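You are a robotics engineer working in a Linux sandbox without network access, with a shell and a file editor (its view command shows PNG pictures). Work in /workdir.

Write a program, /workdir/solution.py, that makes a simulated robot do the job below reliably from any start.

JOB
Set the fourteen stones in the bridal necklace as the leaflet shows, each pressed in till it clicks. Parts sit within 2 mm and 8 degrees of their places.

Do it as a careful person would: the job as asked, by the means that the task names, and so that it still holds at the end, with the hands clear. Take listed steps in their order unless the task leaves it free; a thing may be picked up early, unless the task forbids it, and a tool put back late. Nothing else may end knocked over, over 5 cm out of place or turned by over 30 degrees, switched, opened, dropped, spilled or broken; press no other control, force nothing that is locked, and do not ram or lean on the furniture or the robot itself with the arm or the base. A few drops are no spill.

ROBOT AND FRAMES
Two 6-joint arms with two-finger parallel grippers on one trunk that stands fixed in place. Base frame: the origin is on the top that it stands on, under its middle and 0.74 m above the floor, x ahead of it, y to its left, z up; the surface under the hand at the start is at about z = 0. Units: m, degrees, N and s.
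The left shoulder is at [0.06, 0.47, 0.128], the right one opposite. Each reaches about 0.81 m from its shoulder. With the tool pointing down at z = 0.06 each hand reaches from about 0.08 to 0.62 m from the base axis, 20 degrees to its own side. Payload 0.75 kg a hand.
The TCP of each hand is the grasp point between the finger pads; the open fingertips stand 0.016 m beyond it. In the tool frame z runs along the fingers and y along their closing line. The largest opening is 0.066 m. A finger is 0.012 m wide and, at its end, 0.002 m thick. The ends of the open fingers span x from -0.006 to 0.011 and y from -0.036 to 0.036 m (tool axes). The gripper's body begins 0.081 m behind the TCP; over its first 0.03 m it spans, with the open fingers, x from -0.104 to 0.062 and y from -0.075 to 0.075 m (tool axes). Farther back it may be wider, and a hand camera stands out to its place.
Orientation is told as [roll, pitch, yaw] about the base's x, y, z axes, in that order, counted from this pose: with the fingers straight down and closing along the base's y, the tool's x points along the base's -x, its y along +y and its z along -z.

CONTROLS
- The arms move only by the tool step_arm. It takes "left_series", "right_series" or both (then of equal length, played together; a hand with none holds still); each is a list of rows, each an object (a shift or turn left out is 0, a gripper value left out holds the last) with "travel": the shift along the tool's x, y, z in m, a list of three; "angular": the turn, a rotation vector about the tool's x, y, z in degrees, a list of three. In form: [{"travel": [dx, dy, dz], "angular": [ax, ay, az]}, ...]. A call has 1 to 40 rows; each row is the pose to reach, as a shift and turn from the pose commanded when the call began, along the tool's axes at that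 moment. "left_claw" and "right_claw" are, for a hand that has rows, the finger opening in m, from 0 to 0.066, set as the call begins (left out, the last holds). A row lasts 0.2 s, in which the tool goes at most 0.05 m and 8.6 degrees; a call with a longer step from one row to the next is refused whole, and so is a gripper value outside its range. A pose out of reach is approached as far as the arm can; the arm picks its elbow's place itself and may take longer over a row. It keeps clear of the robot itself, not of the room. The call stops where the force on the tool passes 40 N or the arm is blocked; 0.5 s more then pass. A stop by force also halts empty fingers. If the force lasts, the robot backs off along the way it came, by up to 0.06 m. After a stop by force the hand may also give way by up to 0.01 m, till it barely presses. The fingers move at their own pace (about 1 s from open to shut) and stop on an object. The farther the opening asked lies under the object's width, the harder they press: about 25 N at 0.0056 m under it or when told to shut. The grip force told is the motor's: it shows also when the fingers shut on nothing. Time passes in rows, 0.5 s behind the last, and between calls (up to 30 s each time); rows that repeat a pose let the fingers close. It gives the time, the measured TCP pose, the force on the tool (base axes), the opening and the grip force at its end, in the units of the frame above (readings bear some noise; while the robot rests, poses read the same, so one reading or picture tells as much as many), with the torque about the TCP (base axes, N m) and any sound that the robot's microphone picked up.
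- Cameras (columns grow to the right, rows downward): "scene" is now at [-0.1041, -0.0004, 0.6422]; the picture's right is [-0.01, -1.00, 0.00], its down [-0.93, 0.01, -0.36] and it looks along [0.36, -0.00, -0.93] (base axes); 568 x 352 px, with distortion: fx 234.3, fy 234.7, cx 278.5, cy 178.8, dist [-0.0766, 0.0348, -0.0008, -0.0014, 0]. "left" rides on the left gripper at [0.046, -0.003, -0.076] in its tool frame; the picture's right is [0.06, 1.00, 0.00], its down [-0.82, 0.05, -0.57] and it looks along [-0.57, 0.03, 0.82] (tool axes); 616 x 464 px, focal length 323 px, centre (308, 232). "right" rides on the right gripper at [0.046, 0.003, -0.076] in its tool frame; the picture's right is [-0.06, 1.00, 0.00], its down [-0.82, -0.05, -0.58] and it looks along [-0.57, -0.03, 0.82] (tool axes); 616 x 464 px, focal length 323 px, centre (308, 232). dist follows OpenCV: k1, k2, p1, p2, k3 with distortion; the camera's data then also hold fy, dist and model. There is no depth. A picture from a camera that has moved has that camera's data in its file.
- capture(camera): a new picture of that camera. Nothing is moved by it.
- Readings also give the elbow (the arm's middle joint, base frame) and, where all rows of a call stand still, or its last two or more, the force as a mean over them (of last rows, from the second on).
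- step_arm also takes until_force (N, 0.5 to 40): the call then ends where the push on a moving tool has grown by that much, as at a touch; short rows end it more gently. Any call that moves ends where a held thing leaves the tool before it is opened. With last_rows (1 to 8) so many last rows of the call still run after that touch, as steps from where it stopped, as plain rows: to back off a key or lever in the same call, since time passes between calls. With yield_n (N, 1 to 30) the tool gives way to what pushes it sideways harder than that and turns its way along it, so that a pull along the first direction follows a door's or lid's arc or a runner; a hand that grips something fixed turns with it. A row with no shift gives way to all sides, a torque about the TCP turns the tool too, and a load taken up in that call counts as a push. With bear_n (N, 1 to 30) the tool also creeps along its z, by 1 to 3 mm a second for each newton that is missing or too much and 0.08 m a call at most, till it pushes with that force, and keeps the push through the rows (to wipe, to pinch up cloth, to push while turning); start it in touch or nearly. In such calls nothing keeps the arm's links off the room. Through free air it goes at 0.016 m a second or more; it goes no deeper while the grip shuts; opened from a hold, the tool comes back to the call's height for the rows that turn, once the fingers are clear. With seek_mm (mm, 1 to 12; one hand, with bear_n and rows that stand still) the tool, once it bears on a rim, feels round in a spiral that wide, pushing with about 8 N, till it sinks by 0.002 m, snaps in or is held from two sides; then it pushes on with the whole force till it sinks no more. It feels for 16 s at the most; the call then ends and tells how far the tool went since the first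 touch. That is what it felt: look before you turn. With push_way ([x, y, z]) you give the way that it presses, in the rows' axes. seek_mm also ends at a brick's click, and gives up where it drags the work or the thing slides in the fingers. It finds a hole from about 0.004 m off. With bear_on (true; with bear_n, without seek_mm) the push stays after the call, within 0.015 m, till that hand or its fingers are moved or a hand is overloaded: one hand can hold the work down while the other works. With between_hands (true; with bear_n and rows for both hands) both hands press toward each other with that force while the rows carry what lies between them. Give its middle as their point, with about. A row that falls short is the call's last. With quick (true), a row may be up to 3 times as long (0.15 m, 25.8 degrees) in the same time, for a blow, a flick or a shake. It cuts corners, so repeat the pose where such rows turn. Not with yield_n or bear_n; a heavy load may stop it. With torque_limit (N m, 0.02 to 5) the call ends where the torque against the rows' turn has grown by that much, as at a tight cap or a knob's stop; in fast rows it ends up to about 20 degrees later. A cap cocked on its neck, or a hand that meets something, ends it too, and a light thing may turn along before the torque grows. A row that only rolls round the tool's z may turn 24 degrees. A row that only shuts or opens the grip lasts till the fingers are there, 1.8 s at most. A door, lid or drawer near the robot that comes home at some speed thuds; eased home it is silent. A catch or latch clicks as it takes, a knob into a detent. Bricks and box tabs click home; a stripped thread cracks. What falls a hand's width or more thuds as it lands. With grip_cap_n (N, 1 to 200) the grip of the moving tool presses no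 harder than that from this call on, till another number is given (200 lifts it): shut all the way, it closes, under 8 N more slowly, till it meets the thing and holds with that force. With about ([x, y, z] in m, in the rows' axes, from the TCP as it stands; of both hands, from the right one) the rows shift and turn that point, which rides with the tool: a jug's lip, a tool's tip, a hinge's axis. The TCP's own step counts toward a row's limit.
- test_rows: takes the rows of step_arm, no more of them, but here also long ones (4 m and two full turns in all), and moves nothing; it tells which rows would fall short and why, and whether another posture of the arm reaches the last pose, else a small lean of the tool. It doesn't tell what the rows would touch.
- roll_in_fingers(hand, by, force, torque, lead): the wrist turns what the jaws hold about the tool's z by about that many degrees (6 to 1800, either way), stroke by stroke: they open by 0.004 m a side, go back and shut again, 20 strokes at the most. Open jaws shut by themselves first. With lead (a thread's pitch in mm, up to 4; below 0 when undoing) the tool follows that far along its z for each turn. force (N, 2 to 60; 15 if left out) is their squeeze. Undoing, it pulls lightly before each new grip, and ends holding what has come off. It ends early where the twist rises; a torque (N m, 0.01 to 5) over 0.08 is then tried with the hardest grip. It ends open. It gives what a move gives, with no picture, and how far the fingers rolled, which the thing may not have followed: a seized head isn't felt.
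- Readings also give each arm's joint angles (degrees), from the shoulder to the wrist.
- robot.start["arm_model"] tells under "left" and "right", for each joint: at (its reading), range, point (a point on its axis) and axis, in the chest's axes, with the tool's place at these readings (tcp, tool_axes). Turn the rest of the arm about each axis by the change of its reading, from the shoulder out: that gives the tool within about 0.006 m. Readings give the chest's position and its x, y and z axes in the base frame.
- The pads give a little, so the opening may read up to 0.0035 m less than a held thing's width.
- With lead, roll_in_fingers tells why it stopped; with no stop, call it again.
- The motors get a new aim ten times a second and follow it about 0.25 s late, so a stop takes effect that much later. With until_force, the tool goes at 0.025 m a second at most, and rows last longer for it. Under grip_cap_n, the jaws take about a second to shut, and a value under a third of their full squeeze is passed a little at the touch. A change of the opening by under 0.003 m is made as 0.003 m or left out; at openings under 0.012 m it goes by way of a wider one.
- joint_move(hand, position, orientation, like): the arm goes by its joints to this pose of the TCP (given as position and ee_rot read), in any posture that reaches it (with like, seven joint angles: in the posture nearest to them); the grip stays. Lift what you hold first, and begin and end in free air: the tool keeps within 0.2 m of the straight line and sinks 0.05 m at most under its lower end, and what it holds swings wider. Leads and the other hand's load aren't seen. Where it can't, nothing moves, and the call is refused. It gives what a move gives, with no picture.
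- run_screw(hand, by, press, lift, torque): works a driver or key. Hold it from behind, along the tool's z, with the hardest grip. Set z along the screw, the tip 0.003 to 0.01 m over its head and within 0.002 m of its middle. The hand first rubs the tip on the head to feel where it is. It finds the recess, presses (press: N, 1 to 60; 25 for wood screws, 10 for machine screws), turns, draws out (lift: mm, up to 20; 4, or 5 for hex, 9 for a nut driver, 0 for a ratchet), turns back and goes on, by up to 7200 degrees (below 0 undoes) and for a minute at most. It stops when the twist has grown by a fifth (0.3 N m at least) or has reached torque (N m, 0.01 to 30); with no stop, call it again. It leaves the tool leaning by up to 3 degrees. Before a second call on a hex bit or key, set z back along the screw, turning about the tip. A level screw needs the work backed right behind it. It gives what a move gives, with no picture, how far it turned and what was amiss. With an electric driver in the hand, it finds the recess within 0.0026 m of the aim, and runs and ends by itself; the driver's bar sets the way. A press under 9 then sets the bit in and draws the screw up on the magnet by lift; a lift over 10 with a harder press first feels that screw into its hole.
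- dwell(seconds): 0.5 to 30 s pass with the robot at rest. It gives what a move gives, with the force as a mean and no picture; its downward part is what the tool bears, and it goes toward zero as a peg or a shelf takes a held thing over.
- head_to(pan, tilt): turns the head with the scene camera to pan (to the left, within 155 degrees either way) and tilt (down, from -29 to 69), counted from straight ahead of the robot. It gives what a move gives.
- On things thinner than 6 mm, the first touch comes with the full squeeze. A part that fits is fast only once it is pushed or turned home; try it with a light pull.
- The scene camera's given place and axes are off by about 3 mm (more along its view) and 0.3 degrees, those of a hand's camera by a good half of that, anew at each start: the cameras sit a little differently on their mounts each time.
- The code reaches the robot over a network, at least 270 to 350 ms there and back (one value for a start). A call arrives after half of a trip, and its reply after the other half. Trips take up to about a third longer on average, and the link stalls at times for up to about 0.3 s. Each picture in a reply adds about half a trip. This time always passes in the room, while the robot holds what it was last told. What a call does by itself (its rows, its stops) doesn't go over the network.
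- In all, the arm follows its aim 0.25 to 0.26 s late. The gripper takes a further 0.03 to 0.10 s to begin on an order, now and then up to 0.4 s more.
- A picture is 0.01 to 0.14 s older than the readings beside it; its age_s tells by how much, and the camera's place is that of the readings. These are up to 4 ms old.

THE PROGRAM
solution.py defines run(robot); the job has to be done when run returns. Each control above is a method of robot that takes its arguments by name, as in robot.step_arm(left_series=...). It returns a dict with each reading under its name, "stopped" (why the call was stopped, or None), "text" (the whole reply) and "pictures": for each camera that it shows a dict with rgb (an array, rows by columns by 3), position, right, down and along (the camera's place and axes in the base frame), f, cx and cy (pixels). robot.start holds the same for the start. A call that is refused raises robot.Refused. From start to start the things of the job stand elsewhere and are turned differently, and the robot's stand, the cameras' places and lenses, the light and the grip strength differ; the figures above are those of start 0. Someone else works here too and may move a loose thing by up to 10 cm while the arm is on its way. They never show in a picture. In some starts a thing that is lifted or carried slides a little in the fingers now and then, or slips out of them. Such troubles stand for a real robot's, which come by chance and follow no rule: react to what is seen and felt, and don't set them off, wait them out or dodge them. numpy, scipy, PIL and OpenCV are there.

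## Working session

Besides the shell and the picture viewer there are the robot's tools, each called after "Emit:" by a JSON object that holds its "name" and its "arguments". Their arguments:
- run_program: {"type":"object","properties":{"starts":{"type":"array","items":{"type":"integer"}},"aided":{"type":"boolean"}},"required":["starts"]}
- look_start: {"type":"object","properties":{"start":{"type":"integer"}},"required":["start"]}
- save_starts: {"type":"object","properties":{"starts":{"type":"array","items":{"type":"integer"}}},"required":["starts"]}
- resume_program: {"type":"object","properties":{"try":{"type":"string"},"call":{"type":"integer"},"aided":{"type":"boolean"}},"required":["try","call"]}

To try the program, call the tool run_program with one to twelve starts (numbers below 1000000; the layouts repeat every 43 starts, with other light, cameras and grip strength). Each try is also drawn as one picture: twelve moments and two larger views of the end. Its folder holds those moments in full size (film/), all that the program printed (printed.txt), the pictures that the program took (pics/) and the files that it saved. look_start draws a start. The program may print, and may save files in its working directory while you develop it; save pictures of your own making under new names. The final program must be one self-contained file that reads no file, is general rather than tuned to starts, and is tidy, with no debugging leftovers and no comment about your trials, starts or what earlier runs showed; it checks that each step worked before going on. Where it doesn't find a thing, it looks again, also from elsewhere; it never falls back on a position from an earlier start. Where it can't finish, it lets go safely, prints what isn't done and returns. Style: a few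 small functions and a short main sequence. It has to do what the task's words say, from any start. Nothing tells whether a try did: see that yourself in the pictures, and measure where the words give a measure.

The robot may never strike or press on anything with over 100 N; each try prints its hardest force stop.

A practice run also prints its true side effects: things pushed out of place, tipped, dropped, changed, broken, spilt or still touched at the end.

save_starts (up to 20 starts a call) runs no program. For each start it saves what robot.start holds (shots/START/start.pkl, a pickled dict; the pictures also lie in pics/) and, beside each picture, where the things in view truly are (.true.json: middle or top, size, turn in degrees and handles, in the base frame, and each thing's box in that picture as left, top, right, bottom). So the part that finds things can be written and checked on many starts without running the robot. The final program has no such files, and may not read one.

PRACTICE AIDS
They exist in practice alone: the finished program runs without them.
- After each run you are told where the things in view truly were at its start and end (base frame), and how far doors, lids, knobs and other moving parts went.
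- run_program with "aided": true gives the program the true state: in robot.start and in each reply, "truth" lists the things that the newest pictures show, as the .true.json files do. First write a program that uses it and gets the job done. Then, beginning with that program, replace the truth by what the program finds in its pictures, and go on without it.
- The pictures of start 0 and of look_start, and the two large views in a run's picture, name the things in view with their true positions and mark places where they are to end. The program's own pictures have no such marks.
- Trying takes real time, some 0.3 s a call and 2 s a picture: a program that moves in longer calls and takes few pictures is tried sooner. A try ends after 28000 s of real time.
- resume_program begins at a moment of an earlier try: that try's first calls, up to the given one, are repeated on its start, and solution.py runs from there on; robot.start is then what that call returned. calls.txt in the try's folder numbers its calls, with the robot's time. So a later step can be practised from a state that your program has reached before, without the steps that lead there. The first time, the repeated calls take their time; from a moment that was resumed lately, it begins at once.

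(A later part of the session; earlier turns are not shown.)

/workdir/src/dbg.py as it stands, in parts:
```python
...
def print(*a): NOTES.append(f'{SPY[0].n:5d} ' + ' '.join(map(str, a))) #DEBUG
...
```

```bash
cd /workdir && python -c "
import cv2,numpy as np
ims=[cv2.imread(f'runs/024_start168/pics/{n}_scene.png') for n in ('007','009','011','013')]
cv2.imwrite('pics/m.png',np.vstack([np.hstack(ims[:2]),np.hstack(ims[2:])]))
"; cat src/a_geo.py
```

```text
"""Sets the fourteen stones in the bridal necklace.

Lengths are in millimetres. Poses are 4 x 4 matrices in the robot's base frame.
"""
import itertools
import re

import cv2
import numpy as np
from numpy.linalg import inv, norm
from scipy.optimize import least_squares
from scipy.spatial.transform import Rotation
from scipy.special import expit, softmax


class Setback(Exception):
    """A step did not work out."""


# ---------------------------------------------------------------- geometry

DOWN = np.diag([-1., 1., -1.])


def pose(p=(0, 0, 0), R=np.eye(3)):
    T = np.eye(4)
    T[:3, :3], T[:3, 3] = R, p
    return T


def rot(degrees):
    return Rotation.from_rotvec(degrees, degrees=True).as_matrix()


def turn_of(R):
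    return Rotation.from_matrix(R[:3, :3]).as_rotvec(degrees=True)


def apply(T, X):
    return np.asarray(X) @ T[:3, :3].T + T[:3, 3]


def unit(v):
    return v / (norm(v, axis=-1, keepdims=True) + 1e-9)


def polar(r, degrees):
    """Points round the necklace's ring; 0 degrees is towards the pendant."""
    a = np.radians(degrees)
    return np.stack([-r * np.cos(a), r * np.sin(a)], -1)


def tool_pose(p, yaw=0, lean=0):
    """Fingers down, turned by yaw and leaning about their closing line."""
    return pose(p, rot([0, 0, yaw]) @ rot([0, lean, 0]) @ DOWN)


def raised(T, dz):
    return pose([0, 0, dz]) @ T


def backed(tool, distance):
    return tool @ pose([0, 0, -distance])


def above(tool):
    """Where the way down to a working pose begins."""
    return raised(backed(tool, 25), 25)


def yaw_of(T):
    return np.degrees(np.arctan2(-T[0, 1], T[1, 1]))


def tilt_of(T):
    return np.degrees(np.arccos(np.clip(T[2, 2], -1, 1)))


def wrapped(degrees):
    return (degrees + 180) % 360 - 180


def box(xs, ys, zs):
    return np.array(list(itertools.product(xs, ys, zs)), float)


def camera_pose(picture):
    axes = np.array([picture['right'], picture['down'], picture['along']]).T
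    return pose(np.array(picture['position']) * 1000, Rotation.from_matrix(axes).as_matrix())


class View:
    """A picture without distortion, and the pose of the camera that took it."""

    def __init__(self, picture, T=None):
        self.f, self.centre = picture['f'], np.array([picture['cx'], picture['cy']], float)
        self.T = camera_pose(picture) if T is None else T
        self.rgb = np.float32(picture['rgb'])
        self.seen = np.ones(self.rgb.shape[:2], np.uint8)
        if 'dist' in picture:
            K = np.array([[self.f, 0, picture['cx']], [0, self.f, picture['cy']], [0, 0, 1]])
            self.rgb = cv2.undistort(self.rgb, K, np.array(picture['dist'], float))

    def project(self, X, T=None):
        T = self.T if T is None else T
        c = (np.asarray(X) - T[:3, 3]) @ T[:3, :3]
        return c[..., :2] / np.maximum(c[..., 2:], 1) * self.f + self.centre

    def on_level(self, uv, z):
        """Where the rays through these pixels meet the height z."""
        d = (np.asarray(uv) - self.centre) / self.f
        d = np.concatenate([d, np.ones(d.shape[:-1] + (1,))], -1) @ self.T[:3, :3].T
        return self.T[:3, 3] + d * (z - self.T[2, 3]) / np.minimum(d[..., 2:], -1e-3)


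def sample(image, uv, outside=0.):
    uv = np.float32(uv)
    return cv2.remap(image, uv[..., 0], uv[..., 1], cv2.INTER_LINEAR, borderValue=(outside,) * 4)


def running_sums(image):
    """Sums along the rows, for hull_sums."""
    image = np.float32(image)
    image[[0, -1]] = image[:, [0, -1]] = 0
    return np.cumsum(image, 1) - image / 2


def hull_sums(running, uv, n=160):
    """Sums of an image over the convex hull of each set of pixels (Green's theorem)."""
    corners = np.take_along_axis(uv, (uv @ polar(1, np.arange(365, 0, -10)).T).argmax(1)[..., None], 1)
    lengths = np.cumsum(norm(np.diff(corners, axis=1, prepend=corners[:, :1]), axis=2) + 1e-6, 1)
    index = 2 * np.arange(len(uv))[:, None]
    u, v = (np.interp(np.linspace(1e-6, 1, 2 * n + 1) + index, (lengths / lengths[:, -1:] + index).ravel(), c.ravel())
            for c in (corners[..., 0], corners[..., 1]))
    values = cv2.remap(running, np.float32(u[:, 1::2]), np.float32(v[:, 1::2]), cv2.INTER_LINEAR, borderMode=cv2.BORDER_REPLICATE)
    return np.einsum('hnc,hn->hc', values.reshape(len(uv), n, -1), np.diff(v[:, ::2]))


def search(score, x, spread, rounds=14, size=100):
    """The numbers near x with the highest score, and that score (cross-entropy method)."""
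    random, x, cov = np.random.default_rng(0), np.array(x, float), np.diag(np.square(spread))
    for _ in range(rounds):
        tries = random.multivariate_normal(x, cov, size)
        steps = tries[np.argsort(-score(tries))[:size // 7]] - x
        x, cov = x + steps.mean(0), .2 * cov + .8 * steps.T @ steps / len(steps)
    return x, score(x[None])[0]


def placed(points, shifts, turns):
    """Copies of the points for each shift and rotation matrix."""
    return points @ turns.transpose(0, 2, 1) + shifts[:, None]
```

View /workdir/pics/m.png

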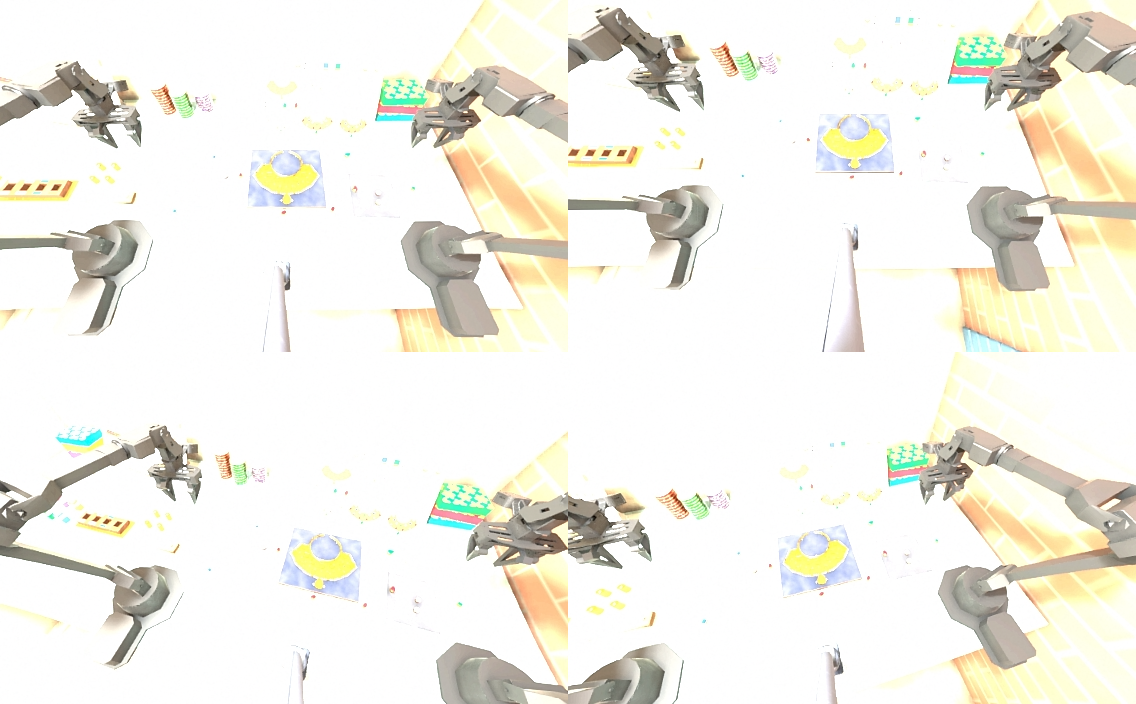

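```bash
cd /workdir && python -c "
import cv2,numpy as np
ims=[cv2.imread(f'runs/024_start168/pics/000_{n}.png') for n in ('left','right')]
s=cv2.imread('runs/024_start168/pics/000_scene.png')
print([ (i>250).all(2).mean() for i in ims+[s]])
cv2.imwrite('pics/m.png',np.hstack(ims))
"; cat runs/024_start168/pics/000_scene.json; cat src/d_neck.py; cat src/e_stone.py
```

```text
[np.float64(0.0), np.float64(4.898119122257053e-05), np.float64(0.6816181177976952)]
{"position": [-0.0927, 0.0087, 0.6527], "right": [0.1284, -0.9917, 0.0], "down": [-0.85, -0.1101, -0.5151], "along": [0.5109, 0.0661, -0.8571], "f": 224.1, "cx": 278.5, "cy": 178.8, "fy": 224.5, "dist": [-0.0766, 0.0348, -0.0008, -0.0014, 0], "model": "radial", "age_s": 0.053}

# ---------------------------------------------------------------- the necklace

PLATE = polar(np.array([58, 85.6, 122, 122, 122, 122, 122, 122, 122, 85.6, 58]),
              [-87.8, -87.8, -66, -44, -22, 0, 22, 44, 66, 87.8, 87.8])
PAD = np.array([[-165, -126.5], [-165, 126.5], [68.3, 126.5], [68.3, -126.5], [-165, -126.5]])
PAD_TOP = 12
PINS = [(-48.7, 0), (30.7, 37.1), (30.7, -37.1), (-142.9, 16.3), (-142.9, -16.3)]
RIM = PLATE[1:-1] - 2 * unit(PLATE[1:-1])
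BEADS = np.linspace(RIM[:-1], RIM[1:], 8)[1:].reshape(-1, 2)
GOLD_ON_NAVY, DOT_ON_GOLD, PAD_ON_TABLE, BEAD_ON_GOLD = range(4)


def necklace_edges(eye):
    """Edge points as seen from eye (necklace frame): x, y, z, the way to the darker side, kind."""
    edges = []

    def add(xy, z, way, kind):
        edges.append(np.c_[xy, z + 0 * xy[:, 0], way, kind + 0 * xy[:, 0]])

    for corners, z, side, kind in ((PLATE, 15.2, 1, GOLD_ON_NAVY), (PAD, PAD_TOP, -1, PAD_ON_TABLE)):
        a, b = corners[:-1, None], corners[1:, None]
        xy = (a + (b - a) * np.linspace(.1, .9, 16)[:, None]).reshape(-1, 2)
        out = np.repeat(unit(b - a)[:, 0, ::-1] * [-1, 1], 16, 0)
        far = ((eye[:2] - xy) * out).sum(1) < 0
        add(xy[far], z, side * out[far], kind)
    for side, angles in ((-1, np.linspace(-160, 160, 60)), (1, np.r_[95:160:12j, -95:-160:12j])):
        out = np.c_[polar(1, angles), 0 * angles]
        ring = out * 54.45 + [0, 0, 16.8]
        rim = unit(np.cross(np.cross(out, [0, 0, 1]), ring - eye))
        ring += 2.3 * side * rim * np.sign((rim * out).sum(1))[:, None]
        add(ring[:, :2], ring[:, 2], side * out[:, :2], GOLD_ON_NAVY)
    out = polar(1, np.arange(0, 360, 45))
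    for dot in polar(90, np.arange(-65, 66, 13)):
        add(dot + 2.6 * out, 15.05, -out, DOT_ON_GOLD)
    for pin in PINS:
        add(pin + 2.15 * out, 17.5, out, GOLD_ON_NAVY)
    for way in out[1::2]:
        add(BEADS + 1.55 * way, 15.7, way + 0 * BEADS, BEAD_ON_GOLD)
    return np.concatenate(edges)


def match_edges(view, image, T, reach):
    """Looks across each model edge for the real one: model points, pixels found, normals."""
    edges = necklace_edges(T[:3, 3])
    X, way, kind = edges[:, :3], np.c_[edges[:, 3:5], 0 * edges[:, 0]], np.int32(edges[:, 5:])
    uv = view.project(X, T)
    normal = unit((view.project(X + np.cross(way, [0, 0, .1]), T) - uv)[:, ::-1] * [1, -1])
    normal *= np.sign(((view.project(X + way / 10, T) - uv) * normal).sum(1))[:, None]
    steps = np.arange(-reach - 4, reach + 4.1, .5)
    strip = sample(image, uv[:, None] + normal[:, None] * steps[:, None], np.nan)
    at = lambda k: np.moveaxis(strip[:, 8 + k:len(steps) - 8 + k], 2, 0)
    fall = np.nan_to_num(at(-1) - at(1))
    fall = np.where(kind == BEAD_ON_GOLD, fall[2], np.tensordot([.3, .59, .11], fall, 1))
    gold = (at(-4)[0] > 80) & (at(-4)[0] >= at(-4)[2] - 8) | (at(-4)[0] > 2 * at(-4)[2] + 25)
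    navy = (at(7).max(0) < 140) & (at(7)[2] > .75 * at(7)[1]) & (at(7)[2] > .6 * at(7)[0])
    red = (at(4)[0] > at(4)[1] + 10) & (at(4)[2] > .5 * at(4)[1])
    table = at(-8)[1] > np.maximum(at(-8)[0] + 5, 90)
    bead = (at(-3)[2] > .5 * at(-3)[0]) & (at(-3)[0] > at(-3)[2] - 5) & (at(5)[2] < .5 * at(5)[0]) & (reach < 5)
    fits = np.choose(kind, [gold & navy, gold & red, table & navy, bead])[:, 1:-1]
    before, peak, after = fall[:, :-2], fall[:, 1:-1], fall[:, 2:]
    score = peak * (fits & (peak >= before) & (peak >= after) & (peak > 6)) * (1 - .3 * abs(steps[9:-9]) / reach)
    offset = steps[9:-9] + .25 * (before - after) / np.minimum(before - 2 * peak + after, -1e-6)
    found = uv + normal * np.take_along_axis(offset, score.argmax(1)[:, None], 1)
    return X[score.any(1)], found[score.any(1)], normal[score.any(1)]


def track_necklace(view, guess, reaches, spread):
    """The necklace's pose as this view shows it, and how many edge points agree."""
    image = cv2.GaussianBlur(view.rgb, (0, 0), .6)
    image[view.seen == 0] = np.nan
    pivot, x, prior = pose([0, 0, 100]), np.zeros(6), np.repeat(spread, 3) ** -2.
    camera = lambda x: inv(guess) @ view.T @ pivot @ pose(x[:3], rot(x[3:])) @ inv(pivot)
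    for reach in reaches:
        X, found, normal = match_edges(view, image, camera(x), reach)
        misses = lambda x: ((view.project(X, camera(x)) - found) * normal).sum(1)
        miss, step = misses(x), np.zeros(6)
        J = np.array([(misses(x + e) - miss) * 1e3 for e in np.eye(6) / 1e3]).T
        for _ in range(8):
            weighted = J.T / (max(.5, reach / 4) ** 2 + (miss + J @ step) ** 2) / 2
            step = -np.linalg.solve(weighted @ J + np.diag(prior), weighted @ miss + prior * x)
        x = x + step
    return view.T @ inv(camera(x)), (abs(misses(x)) < 1).sum()


def fit_arm(arm, rough, mount, views):
    """Sets the joint offsets, the camera's seat and the necklace's pose that explain the views best."""
    necklace = lambda x: rough @ pose([*x[9:11], 0], rot([0, 0, x[11]]))

    def misses(x):
        seat, far = pose(x[6:9]) @ mount, pose([0, 0, 120])
        E = [inv(necklace(x) @ T @ far) @ arm.kinematics(q + x[:6])[0] @ seat @ far for q, T in views]
        return np.r_[np.ravel([(e[:3, 3] / .4, turn_of(e) / .15) for e in E]), x / np.repeat([2, 1.5, 3, 1], [6, 3, 2, 1])]

    x = least_squares(misses, np.zeros(12), loss='soft_l1').x
    arm.offset, arm.mount, arm.necklace = x[:6], pose(x[6:9]) @ mount, necklace(x)
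    arm.x, arm.res = x, abs(misses(x)).max() #DEBUG


def calibrate(arm):
    """Looks at the necklace from several sides and fits the arm to that; tells whether it was seen."""
    views, mount, rough = [], arm.mount, arm.necklace
    arm.look()
    for ahead, z, yaw, lean in ((-70, 120, 0, 20), (-70, 70, 0, 0), (-70, 80, -70, 0), (-60, 80, -150, 0),
                                (-60, 80, 50, 0), (-70, 90, -70, -25), (-70, 170, 0, 10)):
        goal = rough @ tool_pose([ahead, 0, z], yaw * arm.sign, lean)
        goal[1, 3] = arm.sign * max(arm.sign * goal[1, 3], -10)
        if arm.travel(goal, 66):
            view = arm.look()
            seen, count = track_necklace(view, arm.necklace, [30, 25, 20, 15] * (not views) + [10, 8, 6, 4, 3, 2], [10, 4.])
            log('cal', arm, view=view, seen=seen, count=count) #DEBUG
            if count > 80:
                views.append((arm.q, inv(seen) @ view.T))
                fit_arm(arm, rough, mount, views)
    print('cal', arm.side, len(views), arm.x.round(1), arm.res.round(1)) if VERBOSE or arm.res > 3 else 0 #DEBUG
    return len(views) >= 3


# ---------------------------------------------------------------- seeing stones

TABLE, DARK, GOLD, RED, BLUE, GREEN, PINK, WHITE = range(8)
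# A score for each colour, from log(red / green), log(blue / green), log(brightness) and 1, relative to the table's.
COLOUR_SCORES = np.float32([[-32.3, -5.3, -.1, 8.6], [1.7, 14.2, -7, 1.8], [15.9, -24.8, 3.2, -3.6], [29.1, -6.7, 3, -7.4],
                            [-8.5, 29.1, -7.3, -4.7], [-38.3, -18.2, -2.5, -.1], [18.9, 16.6, 2.8, .4], [13.5, -5.1, 7.8, 5]])
HALF_HEIGHT = 6.25


class Kind:
    """A sort of stone: points on its gold collet and on its crown, from its middle, x along its length."""

    def __init__(self, name, colour, edge, symmetry):
        ring = lambda scale, z: np.c_[edge * scale, np.full(len(edge), z)]
        self.name, self.colour, self.turns = name, colour, np.arange(0, 360, symmetry)
        self.collet = np.r_[ring(.93, -HALF_HEIGHT), ring(1, -5.5), ring(1, 2.5)]
        self.crown = np.r_[ring(.92, 2.5), ring(.69 if symmetry == 90 else .81, 4.6), ring(.5, HALF_HEIGHT)]
        self.body = np.r_[self.collet, self.crown]
        self.waist = np.array([edge[abs(edge[:, 1]) > edge[:, 1].max() - .3, 0].mean(), 0, -1.5])


CIRCLE = polar(1, np.arange(0, 360, 15))
BLUE_SQUARE = Kind('blue square', BLUE, 7 * CIRCLE / abs(CIRCLE).max(1)[:, None], 90)
GREEN_SQUARE = Kind('green square', GREEN, 7 * CIRCLE / abs(CIRCLE).max(1)[:, None], 90)
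PINK_ROUND = Kind('pink round', PINK, 7 * CIRCLE, 15)
PEARL = Kind('pearl', WHITE, 7 * CIRCLE, 15)
PEAR = Kind('green pear', GREEN, CIRCLE * [15, 10] * (1 - .33 * CIRCLE[:, :1] * [0, 1]), 360)
OVAL = Kind('red oval', RED, CIRCLE * [10.5, 7], 180)
KINDS = [BLUE_SQUARE, GREEN_SQUARE, PINK_ROUND, PEARL, PEAR, OVAL]
UPRIGHT = Rotation.from_euler('ZYZ', box([0], [0], range(0, 360, 15)), degrees=True).as_matrix()
TILTED = Rotation.from_euler('ZYZ', np.r_[box(range(0, 360, 30), [90, 130], [0, 90, 180, 270]),
                                          box(range(0, 360, 90), [25], range(0, 360, 30)),
                                          box([0], [180], range(0, 360, 30))], degrees=True).as_matrix()


def colour_chances(rgb):
    red, green, blue = np.moveaxis(np.log(np.float32(rgb) + .08), -1, 0)
    return softmax(np.stack([red - green, blue - green, (red + green + blue) / 3, 0 * red + 1], -1) @ COLOUR_SCORES.T, -1)


class Patch:
    """The part of a view round one stone, in which poses of that stone are scored."""

    def __init__(self, view, middle, on_gold=False, at_seat=False):
        self.view, self.eye, self.on_gold, self.at_seat = view, view.T[:3, 3], on_gold, at_seat
        self.scale = view.f / ((middle - self.eye) @ view.T[:3, 2])
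        half = int(32 * self.scale) + 2
        self.corner = np.round(view.project(middle)) - half
        uv = self.corner + np.mgrid[:2 * half, :2 * half].T
        rgb, seen = sample(view.rgb, uv) / view.white, sample(view.seen | at_seat, uv)
        self.chances = colour_chances(rgb) * seen[..., None]
        if at_seat:  # a pearl between the fingers is dark, and tinged by the gold round it
            self.chances[..., GOLD] *= expit(8 - 20 * (rgb[..., 2] + .02) / (rgb[..., 0] + .02))

    def at(self, X):
        """The colour chances where these points appear; all zero where they are hidden."""
        uv = (self.view.project(X) - self.corner)[None]
        return np.concatenate([sample(self.chances[..., k:k + 4].copy(), uv)[0] for k in (0, 4)], 1)

    def scorer(self, kind):
        """A function that gives for each pose the area (mm2) that agrees with it, less the area that doesn't."""
        table, dark, gold = np.moveaxis(self.chances[..., :3], 2, 0)
        own = self.chances[..., kind.colour]
        collet = gold - table - .4 * dark - self.on_gold
        crown = own - table - dark - (.3 + .5 * self.on_gold) * gold
        if self.at_seat:  # white may be glare
            crown = .3 + .7 * own * (kind is not PEARL) - 1.3 * gold
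        running = running_sums(np.dstack([collet, crown - collet]))

        def score(shifts, turns):
            low, high = (self.view.project(placed(X, shifts, turns)) - self.corner for X in (kind.collet, kind.crown))
            whole = hull_sums(running, np.concatenate([low, high], 1))
            from_above = ((self.eye - shifts) * turns[:, :, 2]).sum(1) > 0
            part = hull_sums(running, np.where(from_above[:, None, None], high, low))[:, 1]
            return (whole[:, 0] + np.where(from_above, part, whole[:, 1] - part)) / self.scale ** 2
        return score

    def resting(self, kind, through, turns, level):
        """Middles on the rays through these points, for stones so turned whose foot is at level."""
        rays = through - self.eye
        return self.eye + rays * ((level - (turns[:, 2] @ kind.body.T).min(1) - self.eye[2]) / rays[..., 2])[:, None]

    def refine(self, kind, T, level, ways=np.eye(3)[:2], may_tilt=False, leeway=3, rounds=12):
        """The best pose with the foot at level, shifted from T along two ways by about leeway at most, and its score."""
        scorer = self.scorer(kind)

        def poses(x):
            turns = rot(x[:, 2:]) @ T[:3, :3]
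            return self.resting(kind, T[:3, 3] + x[:, :2] @ ways, turns, level), turns

        x, score = search(lambda x: scorer(*poses(x)) - 2 * np.maximum(norm(x[:, :2], axis=1) - leeway, 0) ** 2,
                          np.zeros(5), [1.5, 1.5, 10 * may_tilt, 10 * may_tilt, 9], rounds, 56)
        return pose(*(part[0] for part in poses(x[None]))), score

    def outline(self, kind, T, margin=0):
        """The stone's pixels, grown by margin (mm)."""
        mask = np.zeros(self.chances.shape[:2], np.uint8)
        corners = self.view.project(apply(T, kind.collet.tolist() + kind.crown.tolist())) - self.corner
        cv2.fillConvexPoly(mask, cv2.convexHull(np.int32(corners + .5)), 1)
        return cv2.distanceTransform(1 - mask, cv2.DIST_L2, 3) <= margin * self.scale


class Stone:
    """A loose stone: the sort and pose that fit the blob at a spot of a view best."""

    def __init__(self, view, spot, room, rounds=12):
        level, self.on_gold = room.level(spot)
        patch = Patch(view, spot, self.on_gold)
        table, dark = patch.at(spot * [1, 1, 0] + np.c_[15 * CIRCLE, [level] * 24])[:, :2].sum(0) + .01
        self.level = level or 6. * (dark > table)
        spot = view.on_level(view.project(spot), self.level + 7)
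        fits = []
        for kind, turns in itertools.product(KINDS, (UPRIGHT, TILTED)):
            if kind.colour == WHITE or patch.chances[..., kind.colour].max() > .5 or turns is TILTED:
                shifts = patch.resting(kind, spot, turns, self.level)
                scores = patch.scorer(kind)(shifts, turns)
                fits += [(scores[k], kind, pose(shifts[k], turns[k])) for k in np.argsort(-scores)[:1 + (turns is TILTED)]]
        fits.sort(key=lambda fit: -fit[0])
        seeds = [fit for fit in fits if tilt_of(fit[2]) < 1][:2] + [fit for fit in fits if tilt_of(fit[2]) > 1][:3]
        fits = [(*patch.refine(kind, T, self.level, may_tilt=tilt_of(T) > 1, leeway=8, rounds=rounds), kind)
                for _, kind, T in seeds]
        self.T, score, self.kind = max(fits, key=lambda fit: fit[1] * (1.06 + .2 * self.on_gold if tilt_of(fit[0]) < 1 else 1))
        self.judge(patch, 0 if room.near_set_stone(self.place) else score)
        self.sure = self.quality > .42 and self.crown_seen > 35

    def judge(self, patch, score):
        """Notes how well the picture bears the pose out, and what lies round the stone."""
        inside = patch.outline(self.kind, self.T)
        band = patch.outline(self.kind, self.T, 3.5) & ~patch.outline(self.kind, self.T, 1.2)
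        around = patch.chances[band].sum(0) / (band.sum() + 1)
        self.patch, self.crown_seen = patch, patch.chances[inside][:, self.kind.colour].sum() / patch.scale ** 2
        self.quality = score * patch.scale ** 2 / (inside.sum() + 1) * (1 + self.on_gold / 2) - around[GOLD + self.on_gold:].sum()
        self.on_even_ground = not self.on_gold and around[:2].max() > .85 * around.sum()

    def follow(self, view, level):
        """Finds the stone again in a closer view, on ground of this height."""
        patch, self.level = Patch(view, self.place, self.on_gold), level
        self.T, score = patch.refine(self.kind, self.T, level)
        self.judge(patch, score)
        if self.quality < -.4:
            raise Setback(f'the {self.kind.name} is not where it was')

    @property
    def place(self):
        return self.T[:3, 3]


def find_spots(view, room):
    """Where this view shows a blob of a stone's colour and size, wholly in sight and not in a seat that was filled."""
    uv = np.mgrid[:view.rgb.shape[1], :view.rgb.shape[0]].T
    X, on_pad = view.on_level(uv, 9), view.on_level(uv, 13)
    area = (((X - view.T[:3, 3]) @ view.T[:3, 2]) / view.f) ** 2
    colours = colour_chances(view.rgb / view.white).argmax(2) * (room.may_hold_stones(view, X) & (view.seen > 0))
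    near_pad, near_gold = room.level(on_pad, 8)
    colours[(colours == GOLD) & (near_gold | (near_pad > 0) & (room.level(on_pad, -8)[0] == 0))] = DARK
    clear = cv2.erode(view.seen, np.ones((5, 5)), borderValue=0)
    spots = []
    for colour in (RED, BLUE, GREEN, PINK, WHITE, GOLD):
        labels = cv2.connectedComponents(cv2.morphologyEx(np.uint8(colours == colour), cv2.MORPH_OPEN, np.ones((3, 3))))[1]
        areas = np.bincount(labels.ravel(), area.ravel())
        for k in np.flatnonzero((areas > 40) & (areas < 800)):
            blob = labels == k
            spot = X[blob].mean(0)
            if k and clear[blob].all() and all(norm(spot - other) > 14 for other in spots):
                spots.append(X[blob | (colours == GOLD) & (norm(X - spot, axis=2) < 13)].mean(0))
    spots = [view.on_level(view.project(spot), room.level(spot)[0] + 9) for spot in spots]
    return [spot for spot in spots if not room.near_set_stone(spot)]
```

View /workdir/pics/m.png

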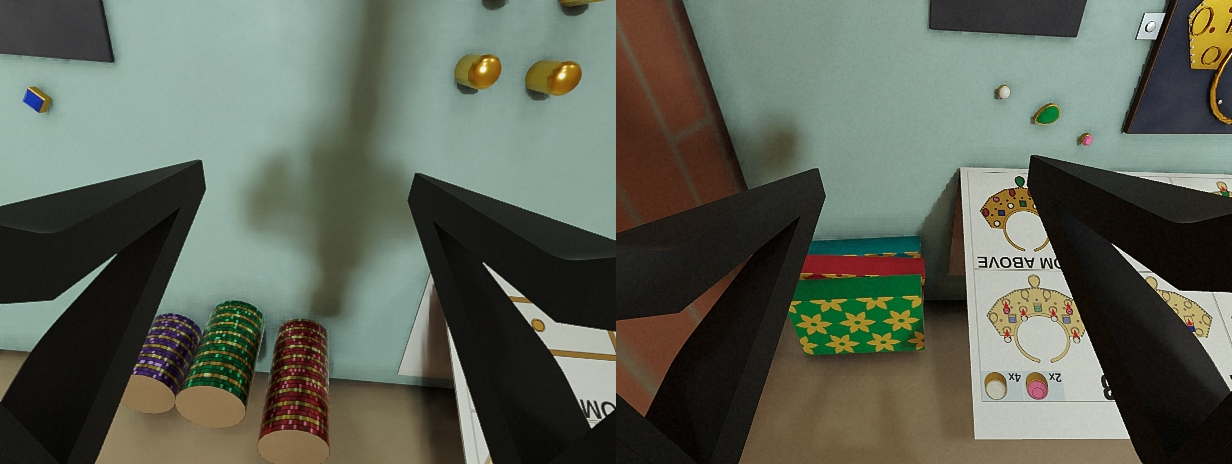

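Emit:
{"name": "save_starts", "arguments": {"starts": [1000,1001,1002,1003,1004,1005,1006,1007,1008,1009,1010,1011,1012,1013,1014,1015,1016,1017,1018,1019]}}

```text
shots/1000: start.pkl, pics/000_scene.true.json, pics/000_right.true.json, pics/000_left.true.json
shots/1001: start.pkl, pics/000_scene.true.json, pics/000_right.true.json, pics/000_left.true.json
shots/1002: start.pkl, pics/000_scene.true.json, pics/000_right.true.json, pics/000_left.true.json
shots/1003: start.pkl, pics/000_scene.true.json, pics/000_right.true.json, pics/000_left.true.json
shots/1004: start.pkl, pics/000_scene.true.json, pics/000_right.true.json, pics/000_left.true.json
shots/1005: start.pkl, pics/000_scene.true.json, pics/000_right.true.json, pics/000_left.true.json
shots/1006: start.pkl, pics/000_scene.true.json, pics/000_right.true.json, pics/000_left.true.json
shots/1007: start.pkl, pics/000_scene.true.json, pics/000_right.true.json, pics/000_left.true.json
shots/1008: start.pkl, pics/000_scene.true.json, pics/000_right.true.json, pics/000_left.true.json
shots/1009: start.pkl, pics/000_scene.true.json, pics/000_right.true.json, pics/000_left.true.json
shots/1010: start.pkl, pics/000_scene.true.json, pics/000_right.true.json, pics/000_left.true.json
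shots/1011: start.pkl, pics/000_scene.true.json, pics/000_right.true.json, pics/000_left.true.json
shots/1012: start.pkl, pics/000_scene.true.json, pics/000_right.true.json, pics/000_left.true.json
shots/1013: start.pkl, pics/000_scene.true.json, pics/000_right.true.json, pics/000_left.true.json
shots/1014: start.pkl, pics/000_scene.true.json, pics/000_right.true.json, pics/000_left.true.json
shots/1015: start.pkl, pics/000_scene.true.json, pics/000_right.true.json, pics/000_left.true.json
shots/1016: start.pkl, pics/000_scene.true.json, pics/000_right.true.json, pics/000_left.true.json
shots/1017: start.pkl, pics/000_scene.true.json, pics/000_right.true.json, pics/000_left.true.json
shots/1018: start.pkl, pics/000_scene.true.json, pics/000_right.true.json, pics/000_left.true.json
shots/1019: start.pkl, pics/000_scene.true.json, pics/000_right.true.json, pics/000_left.true.json
```

Emit:
{"name": "save_starts", "arguments": {"starts": [1020,1021,1022,1023,1024,1025,1026,1027,1028,1029,1030,1031,1032,1033,1034,1035,1036,1037,1038,1039]}}

```text
shots/1020: start.pkl, pics/000_scene.true.json, pics/000_right.true.json, pics/000_left.true.json
shots/1021: start.pkl, pics/000_scene.true.json, pics/000_right.true.json, pics/000_left.true.json
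shots/1022: start.pkl, pics/000_scene.true.json, pics/000_right.true.json, pics/000_left.true.json
shots/1023: start.pkl, pics/000_scene.true.json, pics/000_right.true.json, pics/000_left.true.json
shots/1024: start.pkl, pics/000_scene.true.json, pics/000_right.true.json, pics/000_left.true.json
shots/1025: start.pkl, pics/000_scene.true.json, pics/000_right.true.json, pics/000_left.true.json
shots/1026: start.pkl, pics/000_scene.true.json, pics/000_right.true.json, pics/000_left.true.json
shots/1027: start.pkl, pics/000_scene.true.json, pics/000_right.true.json, pics/000_left.true.json
shots/1028: start.pkl, pics/000_scene.true.json, pics/000_right.true.json, pics/000_left.true.json
shots/1029: start.pkl, pics/000_scene.true.json, pics/000_right.true.json, pics/000_left.true.json
shots/1030: start.pkl, pics/000_scene.true.json, pics/000_right.true.json, pics/000_left.true.json
shots/1031: start.pkl, pics/000_scene.true.json, pics/000_right.true.json, pics/000_left.true.json
shots/1032: start.pkl, pics/000_scene.true.json, pics/000_right.true.json, pics/000_left.true.json
shots/1033: start.pkl, pics/000_scene.true.json, pics/000_right.true.json, pics/000_left.true.json
shots/1034: start.pkl, pics/000_scene.true.json, pics/000_right.true.json, pics/000_left.true.json
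shots/1035: start.pkl, pics/000_scene.true.json, pics/000_right.true.json, pics/000_left.true.json
shots/1036: start.pkl, pics/000_scene.true.json, pics/000_right.true.json, pics/000_left.true.json
shots/1037: start.pkl, pics/000_scene.true.json, pics/000_right.true.json, pics/000_left.true.json
shots/1038: start.pkl, pics/000_scene.true.json, pics/000_right.true.json, pics/000_left.true.json
shots/1039: start.pkl, pics/000_scene.true.json, pics/000_right.true.json, pics/000_left.true.json
```

Emit:
{"name": "save_starts", "arguments": {"starts": [1040,1041,1042,1043,1044,1045,1046,1047,1048,1049,1050,1051,1052,1053,1054,1055,1056,1057,1058,1059]}}

```text
shots/1040: start.pkl, pics/000_scene.true.json, pics/000_right.true.json, pics/000_left.true.json
shots/1041: start.pkl, pics/000_scene.true.json, pics/000_right.true.json, pics/000_left.true.json
shots/1042: start.pkl, pics/000_scene.true.json, pics/000_right.true.json, pics/000_left.true.json
shots/1043: start.pkl, pics/000_scene.true.json, pics/000_right.true.json, pics/000_left.true.json
shots/1044: start.pkl, pics/000_scene.true.json, pics/000_right.true.json, pics/000_left.true.json
shots/1045: start.pkl, pics/000_scene.true.json, pics/000_right.true.json, pics/000_left.true.json
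shots/1046: start.pkl, pics/000_scene.true.json, pics/000_right.true.json, pics/000_left.true.json
shots/1047: start.pkl, pics/000_scene.true.json, pics/000_right.true.json, pics/000_left.true.json
shots/1048: start.pkl, pics/000_scene.true.json, pics/000_right.true.json, pics/000_left.true.json
shots/1049: start.pkl, pics/000_scene.true.json, pics/000_right.true.json, pics/000_left.true.json
shots/1050: start.pkl, pics/000_scene.true.json, pics/000_right.true.json, pics/000_left.true.json
shots/1051: start.pkl, pics/000_scene.true.json, pics/000_right.true.json, pics/000_left.true.json
shots/1052: start.pkl, pics/000_scene.true.json, pics/000_right.true.json, pics/000_left.true.json
shots/1053: start.pkl, pics/000_scene.true.json, pics/000_right.true.json, pics/000_left.true.json
shots/1054: start.pkl, pics/000_scene.true.json, pics/000_right.true.json, pics/000_left.true.json
shots/1055: start.pkl, pics/000_scene.true.json, pics/000_right.true.json, pics/000_left.true.json
shots/1056: start.pkl, pics/000_scene.true.json, pics/000_right.true.json, pics/000_left.true.json
shots/1057: start.pkl, pics/000_scene.true.json, pics/000_right.true.json, pics/000_left.true.json
shots/1058: start.pkl, pics/000_scene.true.json, pics/000_right.true.json, pics/000_left.true.json
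shots/1059: start.pkl, pics/000_scene.true.json, pics/000_right.true.json, pics/000_left.true.json
```

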